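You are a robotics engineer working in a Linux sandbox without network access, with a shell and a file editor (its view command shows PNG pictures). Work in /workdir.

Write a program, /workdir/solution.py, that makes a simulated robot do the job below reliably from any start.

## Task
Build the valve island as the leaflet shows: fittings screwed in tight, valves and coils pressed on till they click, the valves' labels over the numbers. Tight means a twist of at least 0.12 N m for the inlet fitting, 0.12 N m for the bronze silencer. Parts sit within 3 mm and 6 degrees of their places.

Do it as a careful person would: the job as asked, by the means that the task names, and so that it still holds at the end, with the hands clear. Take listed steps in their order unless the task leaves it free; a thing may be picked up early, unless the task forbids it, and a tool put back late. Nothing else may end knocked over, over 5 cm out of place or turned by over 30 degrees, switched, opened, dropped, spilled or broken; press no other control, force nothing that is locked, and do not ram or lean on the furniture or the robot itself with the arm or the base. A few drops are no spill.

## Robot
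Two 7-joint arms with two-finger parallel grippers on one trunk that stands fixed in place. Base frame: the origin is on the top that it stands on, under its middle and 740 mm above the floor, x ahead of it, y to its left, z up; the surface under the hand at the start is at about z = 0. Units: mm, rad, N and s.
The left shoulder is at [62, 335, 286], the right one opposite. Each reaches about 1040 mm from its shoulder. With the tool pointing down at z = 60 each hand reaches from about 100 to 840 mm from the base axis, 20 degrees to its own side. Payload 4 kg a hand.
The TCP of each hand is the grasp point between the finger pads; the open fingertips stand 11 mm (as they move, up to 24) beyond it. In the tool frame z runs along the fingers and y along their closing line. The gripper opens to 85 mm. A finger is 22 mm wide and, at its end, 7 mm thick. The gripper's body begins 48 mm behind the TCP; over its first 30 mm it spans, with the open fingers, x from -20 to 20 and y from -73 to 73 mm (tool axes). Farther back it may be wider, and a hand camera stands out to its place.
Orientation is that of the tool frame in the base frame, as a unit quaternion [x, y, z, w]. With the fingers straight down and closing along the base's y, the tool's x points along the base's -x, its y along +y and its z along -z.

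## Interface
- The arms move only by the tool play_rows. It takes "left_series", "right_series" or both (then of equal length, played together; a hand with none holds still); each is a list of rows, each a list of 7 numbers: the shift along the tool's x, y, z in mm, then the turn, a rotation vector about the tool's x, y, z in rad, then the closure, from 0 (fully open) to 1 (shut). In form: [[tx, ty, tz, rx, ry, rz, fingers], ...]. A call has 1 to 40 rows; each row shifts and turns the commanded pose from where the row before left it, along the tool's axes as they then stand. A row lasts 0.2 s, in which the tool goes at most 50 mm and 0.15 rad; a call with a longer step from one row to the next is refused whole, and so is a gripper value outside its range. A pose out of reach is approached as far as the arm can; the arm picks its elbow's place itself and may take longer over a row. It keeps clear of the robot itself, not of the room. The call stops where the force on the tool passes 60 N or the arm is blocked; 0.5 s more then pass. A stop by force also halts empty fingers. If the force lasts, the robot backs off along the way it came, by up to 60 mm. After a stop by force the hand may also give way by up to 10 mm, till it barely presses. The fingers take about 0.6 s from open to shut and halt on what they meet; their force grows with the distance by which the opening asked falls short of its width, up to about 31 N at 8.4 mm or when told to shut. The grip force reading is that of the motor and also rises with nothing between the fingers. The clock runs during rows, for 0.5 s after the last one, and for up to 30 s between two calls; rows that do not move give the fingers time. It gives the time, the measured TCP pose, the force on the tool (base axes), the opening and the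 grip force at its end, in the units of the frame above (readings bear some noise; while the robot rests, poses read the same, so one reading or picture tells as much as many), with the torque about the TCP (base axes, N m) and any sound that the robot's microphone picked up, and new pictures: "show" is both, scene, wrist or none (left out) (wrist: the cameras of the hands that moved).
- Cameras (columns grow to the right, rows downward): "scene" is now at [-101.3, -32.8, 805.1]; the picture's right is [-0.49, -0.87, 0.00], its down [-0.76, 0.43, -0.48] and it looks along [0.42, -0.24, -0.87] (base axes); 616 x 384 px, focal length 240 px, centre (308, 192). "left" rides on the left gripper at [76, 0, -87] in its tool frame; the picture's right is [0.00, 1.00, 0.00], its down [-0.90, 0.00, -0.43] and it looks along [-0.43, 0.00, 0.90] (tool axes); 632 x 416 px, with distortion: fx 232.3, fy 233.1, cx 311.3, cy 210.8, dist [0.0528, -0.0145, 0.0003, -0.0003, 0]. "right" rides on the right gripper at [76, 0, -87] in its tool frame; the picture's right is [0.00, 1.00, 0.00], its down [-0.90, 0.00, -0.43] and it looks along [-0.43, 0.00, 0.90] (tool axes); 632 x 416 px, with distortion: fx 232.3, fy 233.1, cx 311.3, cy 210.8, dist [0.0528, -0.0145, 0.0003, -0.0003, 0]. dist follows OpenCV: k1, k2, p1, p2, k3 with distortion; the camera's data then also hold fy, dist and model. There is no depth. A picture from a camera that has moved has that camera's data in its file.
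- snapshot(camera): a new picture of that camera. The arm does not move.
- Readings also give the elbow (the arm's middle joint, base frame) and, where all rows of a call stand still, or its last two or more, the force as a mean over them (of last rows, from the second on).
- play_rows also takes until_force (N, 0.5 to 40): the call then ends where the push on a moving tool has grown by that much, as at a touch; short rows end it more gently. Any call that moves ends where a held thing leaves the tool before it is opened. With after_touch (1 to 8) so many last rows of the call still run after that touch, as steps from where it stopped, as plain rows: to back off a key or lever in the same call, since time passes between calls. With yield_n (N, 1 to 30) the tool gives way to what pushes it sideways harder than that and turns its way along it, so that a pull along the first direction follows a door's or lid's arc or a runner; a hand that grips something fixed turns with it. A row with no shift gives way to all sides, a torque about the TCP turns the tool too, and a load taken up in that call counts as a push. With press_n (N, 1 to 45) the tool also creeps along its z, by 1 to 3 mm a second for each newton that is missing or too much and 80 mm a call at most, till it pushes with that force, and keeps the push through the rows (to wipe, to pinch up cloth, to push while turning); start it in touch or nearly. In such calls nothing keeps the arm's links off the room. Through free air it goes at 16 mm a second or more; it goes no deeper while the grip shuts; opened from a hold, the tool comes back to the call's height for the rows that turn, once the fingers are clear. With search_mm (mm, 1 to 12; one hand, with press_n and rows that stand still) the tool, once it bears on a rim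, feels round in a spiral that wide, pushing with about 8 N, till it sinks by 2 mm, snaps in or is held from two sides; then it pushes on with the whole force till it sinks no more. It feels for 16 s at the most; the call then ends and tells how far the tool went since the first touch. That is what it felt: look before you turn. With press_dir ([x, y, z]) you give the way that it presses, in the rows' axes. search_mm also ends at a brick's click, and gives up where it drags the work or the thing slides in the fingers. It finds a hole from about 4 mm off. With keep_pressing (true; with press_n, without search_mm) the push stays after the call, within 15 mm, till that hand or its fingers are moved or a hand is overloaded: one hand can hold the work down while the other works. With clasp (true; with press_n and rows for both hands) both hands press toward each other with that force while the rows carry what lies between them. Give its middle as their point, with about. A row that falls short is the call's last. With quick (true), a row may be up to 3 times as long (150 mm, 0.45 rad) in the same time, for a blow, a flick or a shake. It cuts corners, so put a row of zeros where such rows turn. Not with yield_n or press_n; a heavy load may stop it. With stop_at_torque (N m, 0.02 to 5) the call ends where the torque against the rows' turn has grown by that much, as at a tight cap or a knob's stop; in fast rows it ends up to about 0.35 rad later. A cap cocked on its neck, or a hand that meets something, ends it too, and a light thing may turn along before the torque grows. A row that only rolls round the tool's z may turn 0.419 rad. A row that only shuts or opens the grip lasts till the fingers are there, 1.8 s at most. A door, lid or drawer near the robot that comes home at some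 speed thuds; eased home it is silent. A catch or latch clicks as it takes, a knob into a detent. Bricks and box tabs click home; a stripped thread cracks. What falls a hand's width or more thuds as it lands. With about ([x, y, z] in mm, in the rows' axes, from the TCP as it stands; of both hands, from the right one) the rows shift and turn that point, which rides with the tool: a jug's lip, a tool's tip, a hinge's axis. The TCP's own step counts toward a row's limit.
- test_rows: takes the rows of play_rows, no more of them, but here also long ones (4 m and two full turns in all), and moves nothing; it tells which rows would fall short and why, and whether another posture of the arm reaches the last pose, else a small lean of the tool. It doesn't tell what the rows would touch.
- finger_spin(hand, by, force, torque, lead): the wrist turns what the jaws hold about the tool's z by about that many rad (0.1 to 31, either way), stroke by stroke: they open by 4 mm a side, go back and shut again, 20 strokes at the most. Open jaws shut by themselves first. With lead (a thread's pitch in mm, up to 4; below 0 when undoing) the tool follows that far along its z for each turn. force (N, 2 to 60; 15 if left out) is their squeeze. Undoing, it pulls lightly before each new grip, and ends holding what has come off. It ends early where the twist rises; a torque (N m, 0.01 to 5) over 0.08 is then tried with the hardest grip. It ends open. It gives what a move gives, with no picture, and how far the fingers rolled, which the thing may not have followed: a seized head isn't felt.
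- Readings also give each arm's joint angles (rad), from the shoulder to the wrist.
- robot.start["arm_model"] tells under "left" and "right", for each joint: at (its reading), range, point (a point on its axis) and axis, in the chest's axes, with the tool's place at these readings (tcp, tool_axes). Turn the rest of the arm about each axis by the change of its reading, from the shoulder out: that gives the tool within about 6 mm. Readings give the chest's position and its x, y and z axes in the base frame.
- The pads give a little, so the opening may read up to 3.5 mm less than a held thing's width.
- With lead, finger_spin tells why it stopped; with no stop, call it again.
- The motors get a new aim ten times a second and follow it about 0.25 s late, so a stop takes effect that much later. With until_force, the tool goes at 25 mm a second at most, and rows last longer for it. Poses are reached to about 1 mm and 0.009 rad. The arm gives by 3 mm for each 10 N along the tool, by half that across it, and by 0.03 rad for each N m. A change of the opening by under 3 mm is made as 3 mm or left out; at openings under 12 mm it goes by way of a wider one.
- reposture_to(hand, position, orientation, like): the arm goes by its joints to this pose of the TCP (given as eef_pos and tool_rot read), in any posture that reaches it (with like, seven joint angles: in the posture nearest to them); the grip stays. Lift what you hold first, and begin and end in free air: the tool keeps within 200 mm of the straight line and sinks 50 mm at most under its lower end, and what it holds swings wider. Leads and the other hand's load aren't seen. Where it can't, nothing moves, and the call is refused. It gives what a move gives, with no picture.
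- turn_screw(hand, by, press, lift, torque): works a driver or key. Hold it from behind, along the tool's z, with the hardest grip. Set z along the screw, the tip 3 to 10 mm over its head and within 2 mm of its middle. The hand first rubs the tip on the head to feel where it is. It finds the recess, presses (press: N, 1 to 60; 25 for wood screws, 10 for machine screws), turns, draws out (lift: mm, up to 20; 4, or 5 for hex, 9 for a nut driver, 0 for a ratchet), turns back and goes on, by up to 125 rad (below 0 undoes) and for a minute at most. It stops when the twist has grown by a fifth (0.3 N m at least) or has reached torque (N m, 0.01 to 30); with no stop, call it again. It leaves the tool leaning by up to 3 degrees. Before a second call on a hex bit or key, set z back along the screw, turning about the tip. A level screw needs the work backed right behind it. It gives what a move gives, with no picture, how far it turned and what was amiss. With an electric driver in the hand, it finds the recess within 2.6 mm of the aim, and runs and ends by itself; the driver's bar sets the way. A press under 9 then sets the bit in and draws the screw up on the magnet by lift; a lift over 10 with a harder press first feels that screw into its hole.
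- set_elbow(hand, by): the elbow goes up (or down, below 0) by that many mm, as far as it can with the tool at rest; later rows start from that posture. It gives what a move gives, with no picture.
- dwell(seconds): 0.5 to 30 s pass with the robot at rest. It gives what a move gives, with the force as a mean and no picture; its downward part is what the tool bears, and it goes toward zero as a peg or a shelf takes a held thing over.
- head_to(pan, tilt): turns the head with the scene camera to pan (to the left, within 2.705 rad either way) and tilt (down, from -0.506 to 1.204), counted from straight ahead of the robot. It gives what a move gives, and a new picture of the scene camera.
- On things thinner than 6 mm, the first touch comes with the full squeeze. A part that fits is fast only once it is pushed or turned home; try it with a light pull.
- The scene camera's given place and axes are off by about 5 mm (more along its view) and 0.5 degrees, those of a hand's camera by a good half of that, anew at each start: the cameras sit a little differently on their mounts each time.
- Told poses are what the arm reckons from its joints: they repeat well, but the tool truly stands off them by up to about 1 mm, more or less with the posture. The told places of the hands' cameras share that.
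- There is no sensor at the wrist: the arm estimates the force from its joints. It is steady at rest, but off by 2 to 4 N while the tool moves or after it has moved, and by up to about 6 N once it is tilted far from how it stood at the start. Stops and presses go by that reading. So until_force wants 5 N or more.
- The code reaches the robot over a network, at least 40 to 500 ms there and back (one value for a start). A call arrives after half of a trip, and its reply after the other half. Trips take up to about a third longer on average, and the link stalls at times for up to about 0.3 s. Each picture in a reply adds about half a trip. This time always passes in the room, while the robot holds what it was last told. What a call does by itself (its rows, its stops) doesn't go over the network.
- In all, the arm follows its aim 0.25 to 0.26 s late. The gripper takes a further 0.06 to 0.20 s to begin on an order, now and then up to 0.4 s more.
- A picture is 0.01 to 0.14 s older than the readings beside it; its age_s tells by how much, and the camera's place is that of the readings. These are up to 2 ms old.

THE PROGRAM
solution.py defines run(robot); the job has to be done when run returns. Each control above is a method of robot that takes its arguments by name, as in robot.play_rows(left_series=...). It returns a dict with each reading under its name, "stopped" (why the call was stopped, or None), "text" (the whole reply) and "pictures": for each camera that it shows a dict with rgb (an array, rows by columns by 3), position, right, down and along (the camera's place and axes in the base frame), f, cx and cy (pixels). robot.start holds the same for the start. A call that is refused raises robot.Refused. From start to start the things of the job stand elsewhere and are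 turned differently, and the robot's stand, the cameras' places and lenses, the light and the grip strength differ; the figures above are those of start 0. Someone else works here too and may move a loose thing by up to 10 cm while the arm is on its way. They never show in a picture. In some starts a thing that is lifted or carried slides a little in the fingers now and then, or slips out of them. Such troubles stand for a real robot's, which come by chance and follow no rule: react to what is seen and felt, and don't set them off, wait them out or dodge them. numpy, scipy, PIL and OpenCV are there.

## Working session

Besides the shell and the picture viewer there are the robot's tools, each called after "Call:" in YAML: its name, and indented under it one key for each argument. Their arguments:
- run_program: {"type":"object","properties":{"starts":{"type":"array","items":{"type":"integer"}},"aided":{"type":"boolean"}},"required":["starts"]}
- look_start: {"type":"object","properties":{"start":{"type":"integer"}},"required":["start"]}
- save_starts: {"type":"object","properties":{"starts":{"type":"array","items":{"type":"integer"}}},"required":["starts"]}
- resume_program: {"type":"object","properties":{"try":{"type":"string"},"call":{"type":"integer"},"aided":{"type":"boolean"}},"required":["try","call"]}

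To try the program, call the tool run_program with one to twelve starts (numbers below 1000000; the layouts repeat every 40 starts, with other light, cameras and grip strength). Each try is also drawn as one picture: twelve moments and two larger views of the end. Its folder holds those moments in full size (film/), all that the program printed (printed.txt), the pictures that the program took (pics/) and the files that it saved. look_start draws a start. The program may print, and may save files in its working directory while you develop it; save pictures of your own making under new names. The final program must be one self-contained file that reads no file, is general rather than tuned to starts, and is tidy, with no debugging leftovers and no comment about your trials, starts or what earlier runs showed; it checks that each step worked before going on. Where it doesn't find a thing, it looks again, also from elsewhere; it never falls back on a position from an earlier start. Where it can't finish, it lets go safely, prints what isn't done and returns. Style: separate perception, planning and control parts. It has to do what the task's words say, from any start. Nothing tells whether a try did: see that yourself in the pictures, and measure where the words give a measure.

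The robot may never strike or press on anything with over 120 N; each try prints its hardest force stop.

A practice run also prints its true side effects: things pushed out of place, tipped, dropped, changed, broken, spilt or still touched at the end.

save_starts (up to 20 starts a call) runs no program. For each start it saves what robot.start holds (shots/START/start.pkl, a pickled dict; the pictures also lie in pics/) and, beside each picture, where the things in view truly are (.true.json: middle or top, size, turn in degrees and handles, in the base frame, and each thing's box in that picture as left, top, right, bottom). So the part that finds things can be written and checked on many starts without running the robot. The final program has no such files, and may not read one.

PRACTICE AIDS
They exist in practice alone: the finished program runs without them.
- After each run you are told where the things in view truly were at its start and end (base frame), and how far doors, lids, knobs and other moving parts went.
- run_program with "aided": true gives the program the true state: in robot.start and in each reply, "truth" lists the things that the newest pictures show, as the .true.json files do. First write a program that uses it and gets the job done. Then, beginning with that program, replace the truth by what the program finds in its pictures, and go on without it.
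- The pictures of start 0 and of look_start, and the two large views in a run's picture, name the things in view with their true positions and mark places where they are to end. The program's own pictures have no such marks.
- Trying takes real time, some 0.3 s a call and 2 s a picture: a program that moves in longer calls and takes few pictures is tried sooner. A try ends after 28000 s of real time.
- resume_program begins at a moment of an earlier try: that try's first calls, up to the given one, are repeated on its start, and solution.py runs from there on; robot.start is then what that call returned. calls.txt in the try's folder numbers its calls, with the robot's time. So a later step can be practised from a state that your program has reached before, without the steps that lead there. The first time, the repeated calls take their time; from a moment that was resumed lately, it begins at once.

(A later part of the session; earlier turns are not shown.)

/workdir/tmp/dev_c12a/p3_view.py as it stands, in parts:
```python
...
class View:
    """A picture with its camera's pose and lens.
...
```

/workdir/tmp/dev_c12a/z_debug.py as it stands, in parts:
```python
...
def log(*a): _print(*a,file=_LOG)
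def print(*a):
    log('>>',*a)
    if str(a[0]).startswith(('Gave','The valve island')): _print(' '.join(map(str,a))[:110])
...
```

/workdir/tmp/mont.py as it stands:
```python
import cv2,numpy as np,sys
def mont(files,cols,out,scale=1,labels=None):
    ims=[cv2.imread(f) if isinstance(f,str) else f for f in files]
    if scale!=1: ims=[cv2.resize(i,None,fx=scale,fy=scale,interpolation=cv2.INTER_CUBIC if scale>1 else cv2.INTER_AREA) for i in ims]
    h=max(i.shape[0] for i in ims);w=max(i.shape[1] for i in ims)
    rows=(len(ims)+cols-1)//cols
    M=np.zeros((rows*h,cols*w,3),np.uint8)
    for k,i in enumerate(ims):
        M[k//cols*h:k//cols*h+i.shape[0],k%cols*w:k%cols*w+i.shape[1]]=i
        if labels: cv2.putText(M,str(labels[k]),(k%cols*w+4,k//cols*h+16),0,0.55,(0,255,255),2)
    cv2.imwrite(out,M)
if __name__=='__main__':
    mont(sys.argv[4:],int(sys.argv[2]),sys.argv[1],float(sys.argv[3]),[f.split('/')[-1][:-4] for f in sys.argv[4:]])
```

View /workdir/tmp/o.png

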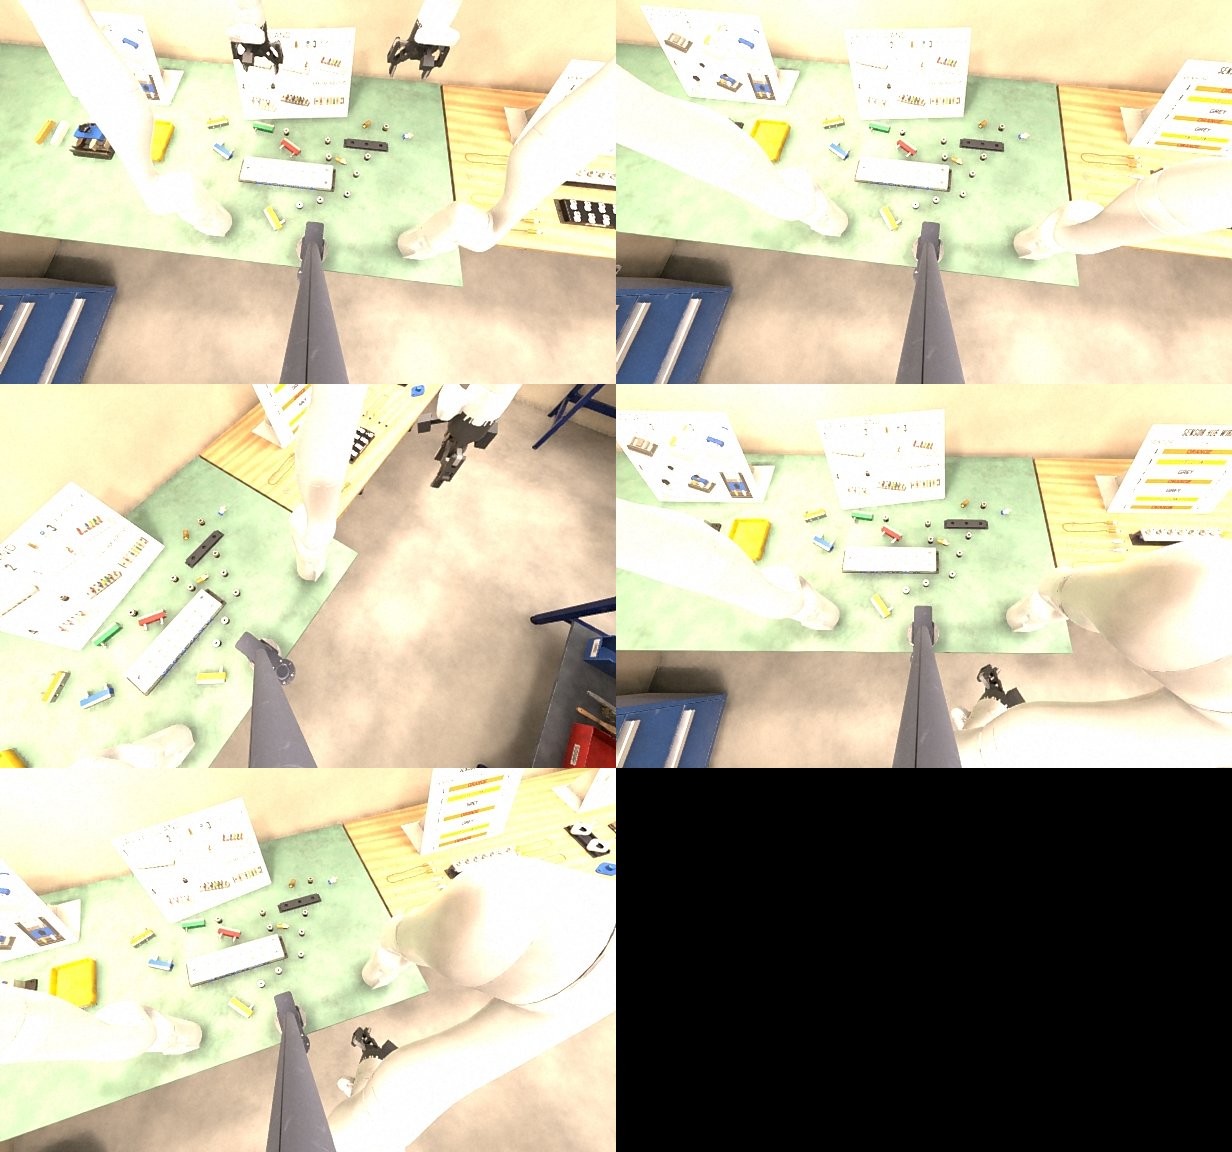

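```bash
cd /workdir && sed -n '1,175p' dev/p3*.py; ls shots | wc -l; ls shots | sort -n | tr '\n' ' '
```

```text
# ======================================================================================
# Perception
# ======================================================================================

def cloud(paint, share, mean, spread, ties):
    """A cluster of a paint's colours (see View.colours), from its spreads and their correlations."""
    ab, av, bv = ties
    covariance = np.outer(spread, spread) * [[1, ab, av], [ab, 1, bv], [av, bv, 1]]
    return paint, share, mean, np.linalg.inv(np.linalg.cholesky(covariance))


PAINT_CLOUDS = [cloud(*row) for row in [
    ("mat", 3.86, (0.01, 0.0, 0.01), (0.02, 0.017, 0.065), (0.5, -0.1, 0.0)),
    ("mat", 0.14, (0.02, 0.01, -0.24), (0.023, 0.02, 0.13), (0.4, -0.1, 0.1)),
    ("mat", 0.05, (0.02, -0.01, -0.65), (0.03, 0.03, 0.25), (0.3, 0.0, 0.0)),
    ("pale", 1.1, (0.2, 0.08, 0.54), (0.027, 0.033, 0.242), (-0.5, -0.2, 0.5)),
    ("pale", 0.35, (0.1, -0.01, -0.3), (0.054, 0.04, 0.249), (0.4, 0.5, 0.6)),
    ("pale", 0.05, (0.32, -0.05, -0.04), (0.117, 0.127, 0.269), (-0.2, -0.2, 0.1)),
    ("dark", 0.53, (0.1, 0.06, -1.75), (0.094, 0.089, 0.275), (0.6, -0.5, -0.6)),
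    ("dark", 0.47, (0.15, -0.14, -1.08), (0.12, 0.116, 0.389), (-0.6, -0.2, 0.4)),
    ("slate", 0.25, (0.19, 0.15, -0.6), (0.025, 0.025, 0.17), (0.2, 0.0, 0.0)),
    ("bronze", 0.53, (0.39, -0.38, 0.07), (0.07, 0.104, 0.324), (-0.8, -0.5, 0.7)),
    ("bronze", 0.47, (0.26, -0.34, -0.5), (0.086, 0.14, 0.231), (-0.6, 0.0, 0.2)),
    ("red", 0.4, (1.07, 0.06, -0.13), (0.148, 0.048, 0.183), (-0.4, -0.3, 0.3)),
    ("red", 0.1, (0.89, -0.02, -0.89), (0.322, 0.052, 0.299), (-0.2, -0.4, 0.2)),
    ("blue", 0.44, (-0.16, 0.63, -0.05), (0.109, 0.081, 0.2), (-0.7, 0.3, -0.1)),
    ("blue", 0.16, (-0.21, 0.47, -0.62), (0.168, 0.203, 0.337), (-0.9, 0.4, -0.5)),
    ("yellow", 0.42, (0.4, -1.03, 0.21), (0.043, 0.259, 0.176), (-0.3, -0.1, 0.3)),
    ("yellow", 0.08, (0.34, -0.89, -0.6), (0.084, 0.391, 0.287), (-0.8, -0.3, 0.5)),
    ("green", 0.4, (-0.36, -0.22, -0.13), (0.119, 0.064, 0.156), (0.8, 0.3, 0.3)),
    ("green", 0.1, (-0.36, -0.26, -0.92), (0.198, 0.121, 0.298), (0.9, 0.6, 0.6)),
    ("orange", 0.41, (0.83, -0.46, 0.08), (0.065, 0.139, 0.167), (-0.7, -0.2, 0.3)),
    ("orange", 0.09, (0.74, -0.5, -0.79), (0.178, 0.231, 0.232), (-0.9, -0.3, 0.3)),
]]


def sample(image, pixels):
    """An image's values at fractional pixels, given in an array of any shape."""
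    flat = np.asarray(pixels, np.float32).reshape(-1, 2)
    rows = np.zeros((len(flat) // 1024 + 1, 1024, 2), np.float32)
    rows.reshape(-1, 2)[:len(flat)] = flat
    values = cv2.remap(image, rows, None, cv2.INTER_LINEAR, borderMode=cv2.BORDER_REPLICATE)
    return values.reshape(-1, *image.shape[2:])[:len(flat)].reshape(pixels.shape[:-1] + image.shape[2:])


class View:
    """A picture with its camera's pose and lens.

    robot and things list the shapes, each with its pose, that are known to block its sight.
    """

    def __init__(self, picture, camera, robot=(), things=(), known_mat=None):
        self.robot, self.things, self.known_mat = list(robot), list(things), known_mat
        self.rgb = np.asarray(picture["rgb"])[..., :3].astype(np.float32)
        self.camera, self.eye = camera, camera[:3, 3]
        self.focal = np.array([picture["f"], picture.get("fy", picture["f"])])
        self.centre = np.array([picture["cx"], picture["cy"]]) - 0.5
        self.lens = np.array(picture.get("dist", np.zeros(5)), float)
        self.size = np.array(self.rgb.shape[1::-1])
        self.tone = cv2.GaussianBlur(np.sqrt(self.rgb + 4), (0, 0), 0.6)

    def project(self, points):
        local = carry(inverse(self.camera), points)
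        flat = np.clip(local[..., :2] / np.maximum(local[..., 2:], 1e-3), -1.7, 1.7)
        x, y = flat[..., 0], flat[..., 1]
        k1, k2, p1, p2, k3 = self.lens
        r2 = np.minimum(x * x + y * y, 3.2)
        gain = 1 + r2 * (k1 + r2 * (k2 + r2 * k3))
        bent = np.stack([x * gain + 2 * p1 * x * y + p2 * (r2 + 2 * x * x),
                         y * gain + 2 * p2 * x * y + p1 * (r2 + 2 * y * y)], -1)
        return bent * self.focal + self.centre

    def scale(self, points):
        """Millimetres per pixel at these points."""
        return np.linalg.norm(np.asarray(points) - self.eye, axis=-1) / self.focal[0]

    def on_bench(self, points):
        """Where the lines of sight through these points meet the bench."""
        return self.eye + (points - self.eye) * self.eye[2] / np.maximum(self.eye[2] - points[..., 2:], 5)

    def frames(self, points, border=4):
        """Whether each point is in the picture."""
        pixels = self.project(points)
        return ((pixels > border) & (pixels < self.size - 1 - border)).all(-1)

    def shows(self, points, skip=None):
        """Whether each point is in the picture and behind no known thing."""
        seen, blockers = self.frames(points), [thing for thing in self.robot + self.things if thing[0] is not skip]
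        if blockers:
            offsets = np.array([carry(T, shape.middle) for shape, T in blockers]) - self.eye
            aside = (offsets ** 2).sum(1) - np.maximum(unit(points - self.eye) @ offsets.T, 0) ** 2
            near = seen[..., None] & (aside < [shape.radius ** 2 for shape, _ in blockers])
            for k in np.flatnonzero(near.reshape(-1, len(offsets)).any(0)):
                (shape, T), risk = blockers[k], near[..., k]
                seen[risk] &= ~shape.hides(carry(inverse(T), points[risk]), carry(inverse(T), self.eye), 0.4)
        return seen

    @cached_property
    def slopes(self):
        """Per pixel, the products of the tone's slopes across and down, summed over the colours."""
        across, down = (cv2.Sobel(self.tone, -1, *order, scale=1 / 8) for order in ((1, 0), (0, 1)))
        return np.dstack([(across * across).sum(2), (across * down).sum(2), (down * down).sum(2)])

    @cached_property
    def logs(self):
        """Per pixel, on a log scale: red to green, blue to green, brightness."""
        red, green, blue = np.log(cv2.GaussianBlur(self.rgb, (0, 0), 0.6) + 10).transpose(2, 0, 1)
        return np.dstack([red - green, blue - green, (red + green + blue) / 3])

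    @cached_property
    def mat(self):
        """The mat's colour; at first sight, the greenest that fills a good part of the picture."""
        logs, mat = self.logs[::6, ::6].reshape(-1, 3), self.known_mat
        if mat is None:
            lit = logs[logs[:, 2] > np.percentile(logs[:, 2], 90) - 1.1]
            mat = np.median(lit[lit[:, 0] <= np.percentile(lit[:, 0], 20)], 0)
        alike = logs[(np.abs(logs - mat) < (0.06, 0.06, 0.7)).all(1)]
        return np.median(alike, 0) if len(alike) > 200 else mat

    @cached_property
    def colours(self):
        """The logs against the mat's, with the unevenness of the light taken out."""
        colours = self.logs - self.mat
        coarse = colours[4::8, 4::8]
        on_mat = (np.abs(coarse) < (0.07, 0.07, 0.9)).all(2).astype(np.float32)
        light = cv2.GaussianBlur(on_mat * coarse[..., 2], (0, 0), 3) / (cv2.GaussianBlur(on_mat, (0, 0), 3) + 0.02)
        colours[..., 2] -= cv2.resize(light, tuple(self.size))
        return colours

    @cached_property
    def paints(self):
        """Per paint, a picture of how likely each pixel shows it."""
        odds = {}
        for paint, share, mean, inverse_spread in PAINT_CLOUDS:
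            miss = cv2.transform(self.colours - np.float32(mean), np.float32(inverse_spread))
            cloud = np.float32(share * np.linalg.det(inverse_spread)) / (1 + (miss * miss).sum(2) / 6) ** 4.5
            odds[paint] = odds.get(paint, 0) + cloud
        total = sum(odds.values()) + np.float32(1e-4)
        return {paint: cloud / total for paint, cloud in odds.items()}

    def likelihood(self, paints, pixels):
        """How likely each pixel shows one of these paints, given as words."""
        return sum(sample(self.paints[paint], pixels) for paint in set(paints.split()))


Edges = namedtuple("Edges", "index target normal weight")
FAINT = 0.45


def find_edges(view, shape, T, reach):
    """For each edge point that shows, the picture's edge within reach pixels across it."""
    index = shape.edges_seen(carry(inverse(T), view.eye))
    index = index[view.shows(carry(T, shape.edge[index]), skip=shape)]
    pixels = view.project(carry(T, shape.edge[index]))
    along = view.project(carry(T, shape.edge[index] + 0.5 * shape.tangent[index])) - pixels
    along = unit(along)
    normal = along[:, ::-1] * (1, -1)
    steps = np.arange(-np.ceil(2 * reach) - 2, np.ceil(2 * reach) + 3) * 0.5
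    lines = pixels[:, None] + steps[:, None] * normal[:, None]
    profile = sum(sample(view.tone, lines + side * along[:, None]) for side in (-0.8, 0, 0.8)) / 3
    slope = np.linalg.norm(profile[:, 2:] - profile[:, :-2], axis=2)
    before, at, after, steps = slope[:, :-2], slope[:, 1:-1], slope[:, 2:], steps[2:-2]
    worth = np.where((at >= before) & (at > after), at / (at + 0.6), 0) * np.exp(-(steps / reach) ** 2)
    best = np.arange(len(index)), worth.argmax(1)
    before, at, after = before[best], at[best], after[best]
    offset = steps[best[1]] + 0.25 * np.clip((after - before) / np.maximum(2 * at - before - after, 1e-6), -1, 1)
    weight = np.where(worth[best] > 0, at ** 2 / (at ** 2 + FAINT ** 2), 0)
    return Edges(index, pixels + offset[:, None] * normal, normal, weight)


def likeliest(view, shape, T, poses, count):
    """A few of the poses, all near T but well apart, that lay most of a shape's edges on the picture's."""
    edges = find_edges(view, shape, T, 1)
    if not len(edges.index):
        return [T]
40
0 1 2 3 4 5 6 7 8 9 10 11 12 13 14 15 16 17 18 19 20 21 22 23 24 25 26 27 28 29 30 31 32 33 34 35 36 37 38 39 
```

Call:
save_starts:
  starts: [300,301,302,303,304,305,306,307,308,309,310,311,312,313,314,315,316,317,318,319]

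```text
shots/300: start.pkl, pics/000_scene.true.json, pics/000_right.true.json, pics/000_left.true.json
shots/301: start.pkl, pics/000_scene.true.json, pics/000_right.true.json, pics/000_left.true.json
shots/302: start.pkl, pics/000_scene.true.json, pics/000_right.true.json, pics/000_left.true.json
shots/303: start.pkl, pics/000_scene.true.json, pics/000_right.true.json, pics/000_left.true.json
shots/304: start.pkl, pics/000_scene.true.json, pics/000_right.true.json, pics/000_left.true.json
shots/305: start.pkl, pics/000_scene.true.json, pics/000_right.true.json, pics/000_left.true.json
shots/306: start.pkl, pics/000_scene.true.json, pics/000_right.true.json, pics/000_left.true.json
shots/307: start.pkl, pics/000_scene.true.json, pics/000_right.true.json, pics/000_left.true.json
shots/308: start.pkl, pics/000_scene.true.json, pics/000_right.true.json, pics/000_left.true.json
shots/309: start.pkl, pics/000_scene.true.json, pics/000_right.true.json, pics/000_left.true.json
shots/310: start.pkl, pics/000_scene.true.json, pics/000_right.true.json, pics/000_left.true.json
shots/311: start.pkl, pics/000_scene.true.json, pics/000_right.true.json, pics/000_left.true.json
shots/312: start.pkl, pics/000_scene.true.json, pics/000_right.true.json, pics/000_left.true.json
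shots/313: start.pkl, pics/000_scene.true.json, pics/000_right.true.json, pics/000_left.true.json
shots/314: start.pkl, pics/000_scene.true.json, pics/000_right.true.json, pics/000_left.true.json
shots/315: start.pkl, pics/000_scene.true.json, pics/000_right.true.json, pics/000_left.true.json
shots/316: start.pkl, pics/000_scene.true.json, pics/000_right.true.json, pics/000_left.true.json
shots/317: start.pkl, pics/000_scene.true.json, pics/000_right.true.json, pics/000_left.true.json
shots/318: start.pkl, pics/000_scene.true.json, pics/000_right.true.json, pics/000_left.true.json
shots/319: start.pkl, pics/000_scene.true.json, pics/000_right.true.json, pics/000_left.true.json
```

```bash
cd /workdir; export OMP_NUM_THREADS=1; cat > tmp/n2.py <<'E'
import sys; sys.path.insert(0,'/workdir/tmp')
from lib import *
import json
dirs={}
for d in sorted(glob.glob('runs/*_start*'))+glob.glob('shots/*'):
    if os.path.exists(d+'/pics/000_scene.png') and '/03'+'8' not in d and '/039' not in d and not any(k in d for k in('/034','/035','/036')): dirs[int(d.split('start')[-1].split('/')[-1])]=d
R=[]
for s,d in sorted(dirs.items()):
    row=[s]
    for c in('scene','left','right'):
        im=cv2.imread(f'{d}/pics/000_{c}.png')[...,::-1]; v=View(dict(rgb=im,f=1,cx=1,cy=1),np.eye(4)); m=v.mat
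        g=m[2]-(m[0]+m[1])/3; row+=[np.exp(g)-10,m[0],m[1],(im.max(2)>250).mean()]
    R.append(row)
R=np.array(R); np.save('tmp/light.npy',R); print(len(R))
for k,c in enumerate(('scene','left','right')):
    print(c,np.percentile(R[:,1+4*k],[0,2,10,25,50,75,90,98,100]))
    o=np.argsort(R[:,1+4*k]); print(R[np.r_[o[:4],o[-8:]]][:,[0,1+4*k,2+4*k,3+4*k,4+4*k]].T)
print(np.corrcoef(np.log(R[:,[1,5,9]]).T))
E
python3 tmp/n2.py
```

```text
174
scene [ 35.97  76.82  84.11  89.04  97.24 105.47 113.26 130.05 241.76]
[[104.    78.    31.    20.     7.    44.   302.    24.    21.   174.    29.    91.  ]
 [ 35.97  68.81  72.12  74.3  120.2  121.22 129.5  129.64 130.41 130.61 157.96 241.76]
 [ -0.12  -0.11  -0.13  -0.19  -0.14  -0.16  -0.15  -0.17  -0.13  -0.17  -0.14  -0.09]
 [ -0.25  -0.23  -0.2   -0.12  -0.21  -0.18  -0.21  -0.22  -0.16  -0.19  -0.21  -0.22]
 [  0.     0.     0.     0.     0.01   0.01   0.04   0.02   0.02   0.02   0.09   0.57]]
left [ 65.75  72.7   80.73  89.16  96.34 105.77 116.62 127.37 133.5 ]
[[ 116.    300.    316.    314.     45.   8009.     71.    305.     24.    317.     41.    302.  ]
 [  65.75   68.3    69.7    71.5   122.24  123.07  123.08  126.74  127.92  130.16  130.4   133.5 ]
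 [  -0.16   -0.15   -0.1    -0.12   -0.1    -0.11   -0.22   -0.14   -0.1    -0.13   -0.12   -0.18]
 [  -0.2    -0.22   -0.27   -0.21   -0.23   -0.23   -0.15   -0.19   -0.26   -0.22   -0.26   -0.21]
 [   0.      0.      0.      0.      0.1     0.01    0.      0.01    0.      0.08    0.06    0.01]]
right [ 71.17  74.31  77.98  82.45  90.6   97.47 107.06 116.23 127.93]
[[  33.     20.   4011.   8017.     41.     24.   4016.     12.    160.     71.     69.      0.  ]
 [  71.17   73.73   73.98   74.15  112.15  112.28  112.31  115.33  117.    119.72  123.03  127.93]
 [  -0.15   -0.18   -0.11   -0.22   -0.16   -0.13   -0.17   -0.17   -0.12   -0.16   -0.14   -0.11]
 [  -0.19   -0.13   -0.2    -0.14   -0.21   -0.22   -0.19   -0.17   -0.23   -0.15   -0.23   -0.21]
 [   0.      0.      0.      0.      0.02    0.04    0.      0.03    0.01    0.04    0.05    0.01]]
[[1.   0.29 0.42]
 [0.29 1.   0.5 ]
 [0.42 0.5  1.  ]]
```

```bash
cd /workdir; wc -l dev/*.py solution.py; cat build.sh; ls runs | tail -20
```

```text
    31 dev/e1.py
    39 dev/e2.py
    24 dev/e3.py
     9 dev/e4.py
    23 dev/e5.py
    22 dev/e6.py
    30 dev/g1.py
   114 dev/p0_basics.py
   143 dev/p1_shapes.py
   265 dev/p2_things.py
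   476 dev/p3_view.py
   375 dev/p4_bench.py
   571 dev/p5_plan.py
   191 dev/p6_control.py
   439 dev/p7_job.py
    44 dev/x0.py
    67 dev/x1.py
   139 dev/z_debug.py
  2713 solution.py
  5715 total
#!/bin/sh
# ./build.sh [debug]
cd /workdir
cat dev/p[0-9]*.py > solution.py
[ "$1" = debug ] && cat dev/z_debug.py >> solution.py
python3 -m py_compile solution.py
037_start98
037_start99
038_start82
039_start106
040_start8009
040_start8017
040_start8022
040_start8028
041_start105
041_start108
041_start109
041_start122
041_start141
041_start146
041_start147
041_start200
041_start201
041_start215
041_start90
041_start91
```

```bash
cd /workdir; cat dev/p3*.py
```

```text
# ======================================================================================
# Perception
# ======================================================================================

def cloud(paint, share, mean, spread, ties):
    """A cluster of a paint's colours (see View.colours), from its spreads and their correlations."""
    ab, av, bv = ties
    covariance = np.outer(spread, spread) * [[1, ab, av], [ab, 1, bv], [av, bv, 1]]
    return paint, share, mean, np.linalg.inv(np.linalg.cholesky(covariance))


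PAINT_CLOUDS = [cloud(*row) for row in [
    ("mat", 3.86, (0.01, 0.0, 0.01), (0.02, 0.017, 0.065), (0.5, -0.1, 0.0)),
    ("mat", 0.14, (0.02, 0.01, -0.24), (0.023, 0.02, 0.13), (0.4, -0.1, 0.1)),
    ("mat", 0.05, (0.02, -0.01, -0.65), (0.03, 0.03, 0.25), (0.3, 0.0, 0.0)),
    ("pale", 1.1, (0.2, 0.08, 0.54), (0.027, 0.033, 0.242), (-0.5, -0.2, 0.5)),
    ("pale", 0.35, (0.1, -0.01, -0.3), (0.054, 0.04, 0.249), (0.4, 0.5, 0.6)),
    ("pale", 0.05, (0.32, -0.05, -0.04), (0.117, 0.127, 0.269), (-0.2, -0.2, 0.1)),
    ("dark", 0.53, (0.1, 0.06, -1.75), (0.094, 0.089, 0.275), (0.6, -0.5, -0.6)),
    ("dark", 0.47, (0.15, -0.14, -1.08), (0.12, 0.116, 0.389), (-0.6, -0.2, 0.4)),
    ("slate", 0.25, (0.19, 0.15, -0.6), (0.025, 0.025, 0.17), (0.2, 0.0, 0.0)),
    ("bronze", 0.53, (0.39, -0.38, 0.07), (0.07, 0.104, 0.324), (-0.8, -0.5, 0.7)),
    ("bronze", 0.47, (0.26, -0.34, -0.5), (0.086, 0.14, 0.231), (-0.6, 0.0, 0.2)),
    ("red", 0.4, (1.07, 0.06, -0.13), (0.148, 0.048, 0.183), (-0.4, -0.3, 0.3)),
    ("red", 0.1, (0.89, -0.02, -0.89), (0.322, 0.052, 0.299), (-0.2, -0.4, 0.2)),
    ("blue", 0.44, (-0.16, 0.63, -0.05), (0.109, 0.081, 0.2), (-0.7, 0.3, -0.1)),
    ("blue", 0.16, (-0.21, 0.47, -0.62), (0.168, 0.203, 0.337), (-0.9, 0.4, -0.5)),
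    ("yellow", 0.42, (0.4, -1.03, 0.21), (0.043, 0.259, 0.176), (-0.3, -0.1, 0.3)),
    ("yellow", 0.08, (0.34, -0.89, -0.6), (0.084, 0.391, 0.287), (-0.8, -0.3, 0.5)),
    ("green", 0.4, (-0.36, -0.22, -0.13), (0.119, 0.064, 0.156), (0.8, 0.3, 0.3)),
    ("green", 0.1, (-0.36, -0.26, -0.92), (0.198, 0.121, 0.298), (0.9, 0.6, 0.6)),
    ("orange", 0.41, (0.83, -0.46, 0.08), (0.065, 0.139, 0.167), (-0.7, -0.2, 0.3)),
    ("orange", 0.09, (0.74, -0.5, -0.79), (0.178, 0.231, 0.232), (-0.9, -0.3, 0.3)),
]]


def sample(image, pixels):
    """An image's values at fractional pixels, given in an array of any shape."""
    flat = np.asarray(pixels, np.float32).reshape(-1, 2)
    rows = np.zeros((len(flat) // 1024 + 1, 1024, 2), np.float32)
    rows.reshape(-1, 2)[:len(flat)] = flat
    values = cv2.remap(image, rows, None, cv2.INTER_LINEAR, borderMode=cv2.BORDER_REPLICATE)
    return values.reshape(-1, *image.shape[2:])[:len(flat)].reshape(pixels.shape[:-1] + image.shape[2:])


class View:
    """A picture with its camera's pose and lens.

    robot and things list the shapes, each with its pose, that are known to block its sight.
    """

    def __init__(self, picture, camera, robot=(), things=(), known_mat=None):
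        self.robot, self.things, self.known_mat = list(robot), list(things), known_mat
        self.rgb = np.asarray(picture["rgb"])[..., :3].astype(np.float32)
        self.camera, self.eye = camera, camera[:3, 3]
        self.focal = np.array([picture["f"], picture.get("fy", picture["f"])])
        self.centre = np.array([picture["cx"], picture["cy"]]) - 0.5
        self.lens = np.array(picture.get("dist", np.zeros(5)), float)
        self.size = np.array(self.rgb.shape[1::-1])
        self.tone = cv2.GaussianBlur(np.sqrt(self.rgb + 4), (0, 0), 0.6)

    def project(self, points):
        local = carry(inverse(self.camera), points)
        flat = np.clip(local[..., :2] / np.maximum(local[..., 2:], 1e-3), -1.7, 1.7)
        x, y = flat[..., 0], flat[..., 1]
        k1, k2, p1, p2, k3 = self.lens
        r2 = np.minimum(x * x + y * y, 3.2)
        gain = 1 + r2 * (k1 + r2 * (k2 + r2 * k3))
        bent = np.stack([x * gain + 2 * p1 * x * y + p2 * (r2 + 2 * x * x),
                         y * gain + 2 * p2 * x * y + p1 * (r2 + 2 * y * y)], -1)
        return bent * self.focal + self.centre

    def scale(self, points):
        """Millimetres per pixel at these points."""
        return np.linalg.norm(np.asarray(points) - self.eye, axis=-1) / self.focal[0]

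    def on_bench(self, points):
        """Where the lines of sight through these points meet the bench."""
        return self.eye + (points - self.eye) * self.eye[2] / np.maximum(self.eye[2] - points[..., 2:], 5)

    def frames(self, points, border=4):
        """Whether each point is in the picture."""
        pixels = self.project(points)
        return ((pixels > border) & (pixels < self.size - 1 - border)).all(-1)

    def shows(self, points, skip=None):
        """Whether each point is in the picture and behind no known thing."""
        seen, blockers = self.frames(points), [thing for thing in self.robot + self.things if thing[0] is not skip]
        if blockers:
            offsets = np.array([carry(T, shape.middle) for shape, T in blockers]) - self.eye
            aside = (offsets ** 2).sum(1) - np.maximum(unit(points - self.eye) @ offsets.T, 0) ** 2
            near = seen[..., None] & (aside < [shape.radius ** 2 for shape, _ in blockers])
            for k in np.flatnonzero(near.reshape(-1, len(offsets)).any(0)):
                (shape, T), risk = blockers[k], near[..., k]
                seen[risk] &= ~shape.hides(carry(inverse(T), points[risk]), carry(inverse(T), self.eye), 0.4)
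        return seen

    @cached_property
    def slopes(self):
        """Per pixel, the products of the tone's slopes across and down, summed over the colours."""
        across, down = (cv2.Sobel(self.tone, -1, *order, scale=1 / 8) for order in ((1, 0), (0, 1)))
        return np.dstack([(across * across).sum(2), (across * down).sum(2), (down * down).sum(2)])

    @cached_property
    def logs(self):
        """Per pixel, on a log scale: red to green, blue to green, brightness."""
        red, green, blue = np.log(cv2.GaussianBlur(self.rgb, (0, 0), 0.6) + 10).transpose(2, 0, 1)
        return np.dstack([red - green, blue - green, (red + green + blue) / 3])

    @cached_property
    def mat(self):
        """The mat's colour; at first sight, the greenest that fills a good part of the picture."""
        logs, mat = self.logs[::6, ::6].reshape(-1, 3), self.known_mat
        if mat is None:
            lit = logs[logs[:, 2] > np.percentile(logs[:, 2], 90) - 1.1]
            mat = np.median(lit[lit[:, 0] <= np.percentile(lit[:, 0], 20)], 0)
        alike = logs[(np.abs(logs - mat) < (0.06, 0.06, 0.7)).all(1)]
        return np.median(alike, 0) if len(alike) > 200 else mat

    @cached_property
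    def colours(self):
        """The logs against the mat's, with the unevenness of the light taken out."""
        colours = self.logs - self.mat
        coarse = colours[4::8, 4::8]
        on_mat = (np.abs(coarse) < (0.07, 0.07, 0.9)).all(2).astype(np.float32)
        light = cv2.GaussianBlur(on_mat * coarse[..., 2], (0, 0), 3) / (cv2.GaussianBlur(on_mat, (0, 0), 3) + 0.02)
        colours[..., 2] -= cv2.resize(light, tuple(self.size))
        return colours

    @cached_property
    def paints(self):
        """Per paint, a picture of how likely each pixel shows it."""
        odds = {}
        for paint, share, mean, inverse_spread in PAINT_CLOUDS:
            miss = cv2.transform(self.colours - np.float32(mean), np.float32(inverse_spread))
            cloud = np.float32(share * np.linalg.det(inverse_spread)) / (1 + (miss * miss).sum(2) / 6) ** 4.5
            odds[paint] = odds.get(paint, 0) + cloud
        total = sum(odds.values()) + np.float32(1e-4)
        return {paint: cloud / total for paint, cloud in odds.items()}

    def likelihood(self, paints, pixels):
        """How likely each pixel shows one of these paints, given as words."""
        return sum(sample(self.paints[paint], pixels) for paint in set(paints.split()))


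Edges = namedtuple("Edges", "index target normal weight")
FAINT = 0.45


def find_edges(view, shape, T, reach):
    """For each edge point that shows, the picture's edge within reach pixels across it."""
    index = shape.edges_seen(carry(inverse(T), view.eye))
    index = index[view.shows(carry(T, shape.edge[index]), skip=shape)]
    pixels = view.project(carry(T, shape.edge[index]))
    along = view.project(carry(T, shape.edge[index] + 0.5 * shape.tangent[index])) - pixels
    along = unit(along)
    normal = along[:, ::-1] * (1, -1)
    steps = np.arange(-np.ceil(2 * reach) - 2, np.ceil(2 * reach) + 3) * 0.5
    lines = pixels[:, None] + steps[:, None] * normal[:, None]
    profile = sum(sample(view.tone, lines + side * along[:, None]) for side in (-0.8, 0, 0.8)) / 3
    slope = np.linalg.norm(profile[:, 2:] - profile[:, :-2], axis=2)
    before, at, after, steps = slope[:, :-2], slope[:, 1:-1], slope[:, 2:], steps[2:-2]
    worth = np.where((at >= before) & (at > after), at / (at + 0.6), 0) * np.exp(-(steps / reach) ** 2)
    best = np.arange(len(index)), worth.argmax(1)
    before, at, after = before[best], at[best], after[best]
    offset = steps[best[1]] + 0.25 * np.clip((after - before) / np.maximum(2 * at - before - after, 1e-6), -1, 1)
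    weight = np.where(worth[best] > 0, at ** 2 / (at ** 2 + FAINT ** 2), 0)
    return Edges(index, pixels + offset[:, None] * normal, normal, weight)


def likeliest(view, shape, T, poses, count):
    """A few of the poses, all near T but well apart, that lay most of a shape's edges on the picture's."""
    edges = find_edges(view, shape, T, 1)
    if not len(edges.index):
        return [T]
    pixels = view.project(shape.edge[edges.index] @ poses[:, :3, :3].swapaxes(1, 2) + poses[:, None, :3, 3])
    across, down = edges.normal.T
    slope = (sample(view.slopes, pixels) * np.column_stack([across ** 2, 2 * across * down, down ** 2])).sum(-1)
    scores, chosen = (slope / (slope + FAINT ** 2)).mean(1), []
    for _ in range(count):
        chosen.append(scores.argmax())
        scores[np.linalg.norm(pixels - pixels[chosen[-1]], axis=-1).mean(1) < 2] = -1
    return list(poses[chosen])


def edge_misses(view, shape, T, edges):
    return ((view.project(carry(T, shape.edge[edges.index])) - edges.target) * edges.normal).sum(1)


def settle(misses, weight, values, spread, tolerance):
    """One robust Gauss-Newton step; spread is how far each value is expected from zero."""
    base = misses(values)
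    slopes = np.column_stack([(misses(values + 0.01 * step) - base) / 0.01 for step in np.diag(spread)])
    weight = weight / (1 + (base / tolerance) ** 2) ** 2
    normal = slopes.T @ (slopes * weight[:, None]) + np.eye(len(spread))
    return values - spread * np.linalg.solve(normal, slopes.T @ (weight * base) + values / spread)


def refine(pieces, posed, spread, reaches):
    """The pose that best lays shapes' edges on the pictures'.

    A piece is a view, a shape and the shape's place in the frame that is sought; posed maps
    free values, each expected within its spread of zero, to that frame's pose.
    """
    values, spread = np.zeros(len(spread)), np.array(spread, float)
    for reach in reaches:
        found = [find_edges(view, shape, posed(values) @ place, reach) for view, shape, place in pieces]

        def misses(values):
            T = posed(values)
            return np.concatenate([edge_misses(view, shape, T @ place, edges)
                                   for (view, shape, place), edges in zip(pieces, found)])

        values = settle(misses, np.concatenate([edges.weight for edges in found]), values, spread, reach / 2)
    return posed(values)


def refine_resting(view, shape, T, reaches, rolls=False):
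    """Refines a pose by sliding and swivelling it on its support, and maybe by rolling it."""
    middle = carry(T, shape.middle)

    def posed(values):
        moved = shift(*(middle + (*values[:2], 0))) @ turn(Z, values[2]) @ shift(*-middle) @ T
        return moved @ turn(Z, values[3]) if rolls else moved

    return refine([(view, shape, np.eye(4))], posed, (4, 4, 0.1, 0.3)[:3 + rolls], reaches)


def edge_fits(view, shape, T):
    """For each edge point that shows, how well the picture bears it out, from 0 to 1."""
    edges = find_edges(view, shape, T, 1.5)
    return edges.weight * np.exp(-(edge_misses(view, shape, T, edges) / 1.1) ** 2)


def edge_support(view, shape, T):
    """The share of the shape's visible edges that the picture bears out."""
    fits = edge_fits(view, shape, T)
    return float(fits.mean()) if len(fits) else 0.0


def paint_agreement(view, shape, index, pixels):
    """How likely the pixels (one for each skin point, along the last axis) have one of that point's paints."""
    agreement = np.zeros(pixels.shape[:-1])
    for paints in set(shape.paint[index]):
        own = shape.paint[index] == paints
        agreement[..., own] = view.likelihood(paints, pixels[..., own, :])
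    return agreement


class Sighting:
    """How well a picture bears out a part at a pose, each from 0 to 1.

    share is how much of it shows; paint and edge are how well its colours and edges agree;
    free is how much of what shows next to it, known things apart, is bare mat, and spill
    how much of that has the part's own paint.
    """

    def __init__(self, view, kind, T):
        self.kind, self.pose, shape = kind, T, kind.shape
        eye, self.scale = carry(inverse(T), view.eye), view.scale(carry(T, shape.middle))
        index, weight = shape.skin_seen(eye)
        points = carry(T, shape.skin[index])
        shown = weight * view.shows(points, skip=shape)
        self.share = shown.sum() / max(weight.sum(), 1e-6)
        self.paint = shown @ paint_agreement(view, shape, index, view.project(points)) / max(shown.sum(), 1e-6)
        self.edge = edge_support(view, shape, T)
        beyond = view.on_bench(carry(T, shape.outline_seen(eye, 1.5 + 2.5 * self.scale)))
        beyond = view.project(beyond[view.shows(beyond, skip=shape)])
        self.free = (view.likelihood("mat", beyond).sum() + 3) / (len(beyond) + 4)
        self.spill = view.likelihood(kind.paints[0], beyond).sum() / (len(beyond) + 4)
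        self.merit = self.paint ** 2 * self.edge * np.sqrt(self.free)
        agrees = self.paint > 0.6 and self.edge > 0.27 or self.paint > 0.4 and self.edge > 0.7
        self.credible = self.share > 0.5 and agrees
        self.convincing = (self.credible and self.share > 0.6 and self.free > 0.55 and self.spill < 0.17
                           and self.merit > 0.18)


def sight(view, kind, T, slack=3.0):
    """Fits a resting part to the picture, starting from a pose within about slack mm of its true one."""
    reach = np.clip(slack / view.scale(T[:3, 3]), 2, 5)
    T = refine_resting(view, kind.shape, T, (reach, reach, 0.7 * reach, 1.5))
    rolls = kind.family == "fitting" and rest_of(T) == "lying"
    return Sighting(view, kind, refine_resting(view, kind.shape, best_roll(view, kind, T), (1.5, 1.2), rolls))


def best_roll(view, kind, T):
    """A part's pose, with a fitting's hexagon turned as it shows."""
    rolls = range(0, 60, 10) if kind.family == "fitting" else [0]
    return max((T @ turn(Z, roll * DEG) for roll in rolls), key=lambda rolled: edge_support(view, kind.shape, rolled))


@lru_cache(maxsize=None)
def nudges(radius):
    """Level moves that shift and swivel a part of that radius by a few mm."""
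    return np.array([shift(x, y) @ turn(Z, arc / radius) for x, y, arc in lattice((8, 1), (8, 1), (4.5, 1.5))])


def likeliest_near(view, shape, T):
    """The likeliest poses of a resting thing within a few mm of this one."""
    middle = carry(T, shape.middle)
    return likeliest(view, shape, T, shift(*middle) @ nudges(shape.radius) @ shift(*-middle) @ T, 4)


def polished(view, seen):
    """The best fit within a few mm of a sighting."""
    return best_of([seen] + [sight(view, seen.kind, T, 0) for T in likeliest_near(view, seen.kind.shape, seen.pose)])


def best_sighting(view, kind, place):
    """The best way to see a part of this kind resting about this place, or None."""
    shape, trials = kind.shape, []
    slides = (ground((0, 0), 4, 1) * (4.0 if kind.family == "valve" else 2.5)).reshape(-1, 1, 3)
    for rest, yaw, T in kind.turned_guises(15):
        T = shift(*(place - carry(T, shape.middle))[:2]) @ T
        eye = carry(inverse(T), view.eye)
        index, weight = (values[::1 + len(values) // 100] for values in shape.skin_seen(eye))
        inside = paint_agreement(view, shape, index, view.project(carry(T, shape.skin[index]) + slides))
        beyond = view.on_bench(carry(T, shape.outline_seen(eye, 5)[::4]))
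        free = sample(view.paints["mat"], view.project(beyond + slides)).mean(1)
        scores = inside @ weight / weight.sum() * (0.6 + 0.4 * free)
        trials.append((scores.max(), rest, yaw, shift(*slides[scores.argmax(), 0]) @ T))
    trials.sort(key=lambda trial: -trial[0])
    chosen = []
    for score, rest, yaw, T in trials:
        fresh = all(rest != other[0] or abs(wrap(yaw - other[1])) > 20 * DEG for other in chosen)
        if fresh and score > max(0.35, 0.75 * trials[0][0]) and len(chosen) < 6:
            chosen.append((rest, yaw, T))
    best = best_of(sight(view, kind, T) for _, _, T in chosen)
    return polished(view, best) if best and best.credible else best


def best_of(sightings):
    return max(filter(None, sightings), key=lambda seen: seen.merit, default=None)


def weakest_sighting(views, kind, T):
    return min((Sighting(view, kind, T) for view in views), key=lambda seen: seen.merit)


def sight_on_deck(views, kind, place, reach):
    """The best way to see in several pictures a part on the manifold's deck or pins, with its mark near a place."""
    slides, fits = np.array([shift(*step) for step in lattice((reach, 2), (reach, 2))]), []
    for (_, _, T), level in product(kind.turned_guises(10), (DECK, DECK + PIN_HEIGHT)):
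        T = shift(*(place - carry(T, kind.mark_middle))[:2], level) @ T
        T, = likeliest(views[0], kind.shape, T, slides @ T, 1)
        fits.append(weakest_sighting(views, kind, refine_resting(views[0], kind.shape, T, (3, 2))))
    fits.sort(key=lambda seen: -seen.merit)
    return best_of(weakest_sighting(views, kind, polished(views[0], seen).pose) for seen in fits[:5])


def sight_anyhow(views, kind, place):
    """The best way to see in several pictures a part that is turned anyhow and has its mark about this place."""
    shape, mark = kind.shape, kind.mark_middle
    index = np.arange(0, len(shape.skin), 1 + len(shape.skin) // 120)
    axes = unit([point for point in lattice((1, 0.4), (1, 0.4), (1, 0.4)) if np.abs(point).max() > 0.9])
    rolls = range(0, 360, 20) if kind.family == "valve" else [0]
    poses = np.array([aim(axis, Z, place) @ turn(Z, roll * DEG) @ shift(*-mark) for axis, roll in product(axes, rolls)])
    points = shape.skin[index] @ poses[:, :3, :3].swapaxes(1, 2) + poses[:, None, :3, 3]
    normals, slides = shape.facing[index] @ poses[:, :3, :3].swapaxes(1, 2), lattice((4, 4), (4, 4), (4, 4))
    scores = np.zeros((len(slides), len(poses)))
    for view in views:
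        weight = np.maximum(normals @ unit(view.eye - place), 0) / np.sqrt(np.bincount(shape.piece)[shape.piece[index]])
        for row, slide in zip(scores, slides):
            row += (paint_agreement(view, shape, index, view.project(points + slide)) * weight).sum(1) / weight.sum(1)
    best, fits = scores.max(0), []
    for _ in range(10):
        k = best.argmax()
        best[np.einsum("nij,ij->n", poses[:, :3, :3], poses[k, :3, :3]) > 1 + 2 * np.cos(35 * DEG)] = -1
        T = shift(*slides[scores[:, k].argmax()]) @ poses[k]
        for reaches in ((5, 4, 3), (3, 2, 1.5)):
            pivot = best_roll(views[0], kind, T) @ shift(*shape.middle)
            T = refine([(view, shape, np.eye(4)) for view in views],
                       lambda values: pivot @ twist(values) @ shift(*-shape.middle),
                       (4, 4, 4, 0.15, 0.15, 0.15), reaches)
        fits.append(weakest_sighting(views, kind, T))
    return best_of(fits)


def seeds(view, kind, grid, pixels, allowed):
    """The middles of the patches with the kind's paints, in a grid of points that show at these pixels."""
    blur = (8.0 if kind.family == "valve" else 5.0) / np.linalg.norm(grid[0, 1] - grid[0, 0])
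    shares = [cv2.GaussianBlur(view.likelihood(paints, pixels) * allowed, (0, 0), blur) for paints in kind.paints]
    strength = sum(shares)
    mixed = np.min([cv2.GaussianBlur(share, (0, 0), blur) for share in shares], 0) > 0.025
    peaks = (strength >= cv2.dilate(strength, np.ones((7, 7)))) & (strength > 0.4) & mixed
    points, weights, middles = grid[strength > 0.25], strength[strength > 0.25], []
    for middle in grid[peaks][np.argsort(-strength[peaks])]:
        for _ in range(3):
            near = np.linalg.norm(points - middle, axis=1) < kind.shape.radius
            middle = np.average(points[near], 0, weights[near])
        if all(np.linalg.norm(middle - other) > 8 for other in middles):
            middles.append(middle)
    return middles


def find_block(view, shape, centre, reach):
    """The likeliest pose of a long block of one paint within reach of a place, and its score (0 to 1)."""
    block, spacing = shape.solids[0], 5.0
    half = block.high.max(0)
    grid = ground(centre, reach + half[1], spacing, half[2])
    votes = (sample(view.paints[block.paint], view.project(grid)) - 0.5) * view.shows(grid, skip=shape)
    offsets, trials = ground((0, 0), spacing * (half[1] // spacing + 8), spacing), []
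    for yaw in np.arange(-90, 90, 3) * DEG:
        outside = (np.abs(carry(turn(Z, -yaw), offsets)) - half)[..., :2].max(-1)
        inner, band = outside < 0, (outside >= 0) & (outside < 24)
        scores = cv2.filter2D(np.float32(votes), -1, inner / inner.sum() - band / band.sum(),
                              borderType=cv2.BORDER_CONSTANT)
        trials.append((shift(*grid.reshape(-1, 3)[scores.argmax(), :2]) @ turn(Z, yaw), float(scores.max())))
    return max(trials, key=lambda trial: trial[1])


def fit_block(view, shape, rough):
    """The exact pose of a block, whichever way round it lies, and how well its edges agree."""
    starts = [rough @ shift(x, y) for x, y in product((-7, 0, 7), (-9, 0, 9))]
    near = max((refine_resting(view, shape, T, (5, 4, 3, 2)) for T in starts),
               key=lambda T: edge_support(view, shape, T))
    poses = [refine_resting(view, shape, near @ turn(Z, yaw), (4, 3, 2, 1.5, 1.2)) for yaw in (0, np.pi)]
    poses += [refine_resting(view, shape, start, (2, 1.5, 1.2))
              for T in poses for start in likeliest_near(view, shape, T)]
    return max(((T, edge_support(view, shape, T)) for T in poses), key=lambda fit: fit[1])


def label_evidence(view, kind, T):
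    """Above zero where the picture has a coloured valve's label at its -x end, below at the other."""
    plain, painted = (next(np.array(mean[:2]) for paint, _, mean, _ in PAINT_CLOUDS if paint == wanted)
                      for wanted in ("pale", kind.paints[0]))
    for end in (-1, 1):
        points = carry(T, [(41 * end, y, z) for y in range(-5, 6, 2) for z in range(14, 21, 2)])
        square = unit(view.eye - points.mean(0)) @ T[:3, 0] * end
        if 12 * square / view.scale(points[0]) > 4 and view.shows(points, skip=kind.shape).all():
            hue = sample(view.colours, view.project(points))[:, :2].mean(0)
            tint = (hue - plain) @ (painted - plain) / np.sum((painted - plain) ** 2)
            return end * float(np.clip((tint - 0.45) / 0.2, -1, 1))
    return 0.0


def stem_evidence(view, kind, T):
    """Above zero where the picture has a valve's only stem at its +x end, below at the other."""
    eye, evidence = carry(inverse(T), view.eye), 0.0
    for end in (-1, 1):
        points = carry(T, [(STEM_X * end, 0, z) for z in range(30, 45, 2)])
        behind = view.on_bench(points)
        free = view.shows(behind, skip=kind.shape) & ~VALVE_BODY.hides(carry(inverse(T), behind), eye, 2)
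        pixels = view.project(points[free])
        evidence += end * (sample(view.paints["pale"], pixels) - sample(view.paints["mat"], pixels)).sum() / 6
    return float(evidence)


class HandCamera:
    """A hand's camera, whose true place on the hand is learnt from how it sees the open pads."""

    def __init__(self):
        self.place, self.pad_views, self.mat = HAND_CAMERA, [], None

    def learn(self, picture, width):
        if width < FULL_OPENING - 2 or len(self.pad_views) >= 4:
            return
        view, shape, told = View(picture, np.eye(4)), pads(width), inverse(HAND_CAMERA)
        self.pad_views.append((view, shape, np.eye(4)))

        def fitted(start):
            return refine(self.pad_views, lambda values: twist(values) @ start,
                          (3, 3, 3, 0.002, 0.002, 0.002), (2.5, 2, 1.5, 1.2))

        def support(T):
            return sum(edge_support(view, shape, T) for view, shape, _ in self.pad_views)

        trials = np.array([shift(*offset) @ told for offset in lattice((7, 0.7), (7, 0.7), (14, 2))])
        starts = likeliest(view, shape, told, trials, 4) + [inverse(pose(HAND_CAMERA[:3, :3], self.place[:3, 3]))]
        self.place = inverse(max(map(fitted, starts), key=support))


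def told_camera(picture):
    return aim(picture["along"], picture["right"], picture["position"])
```

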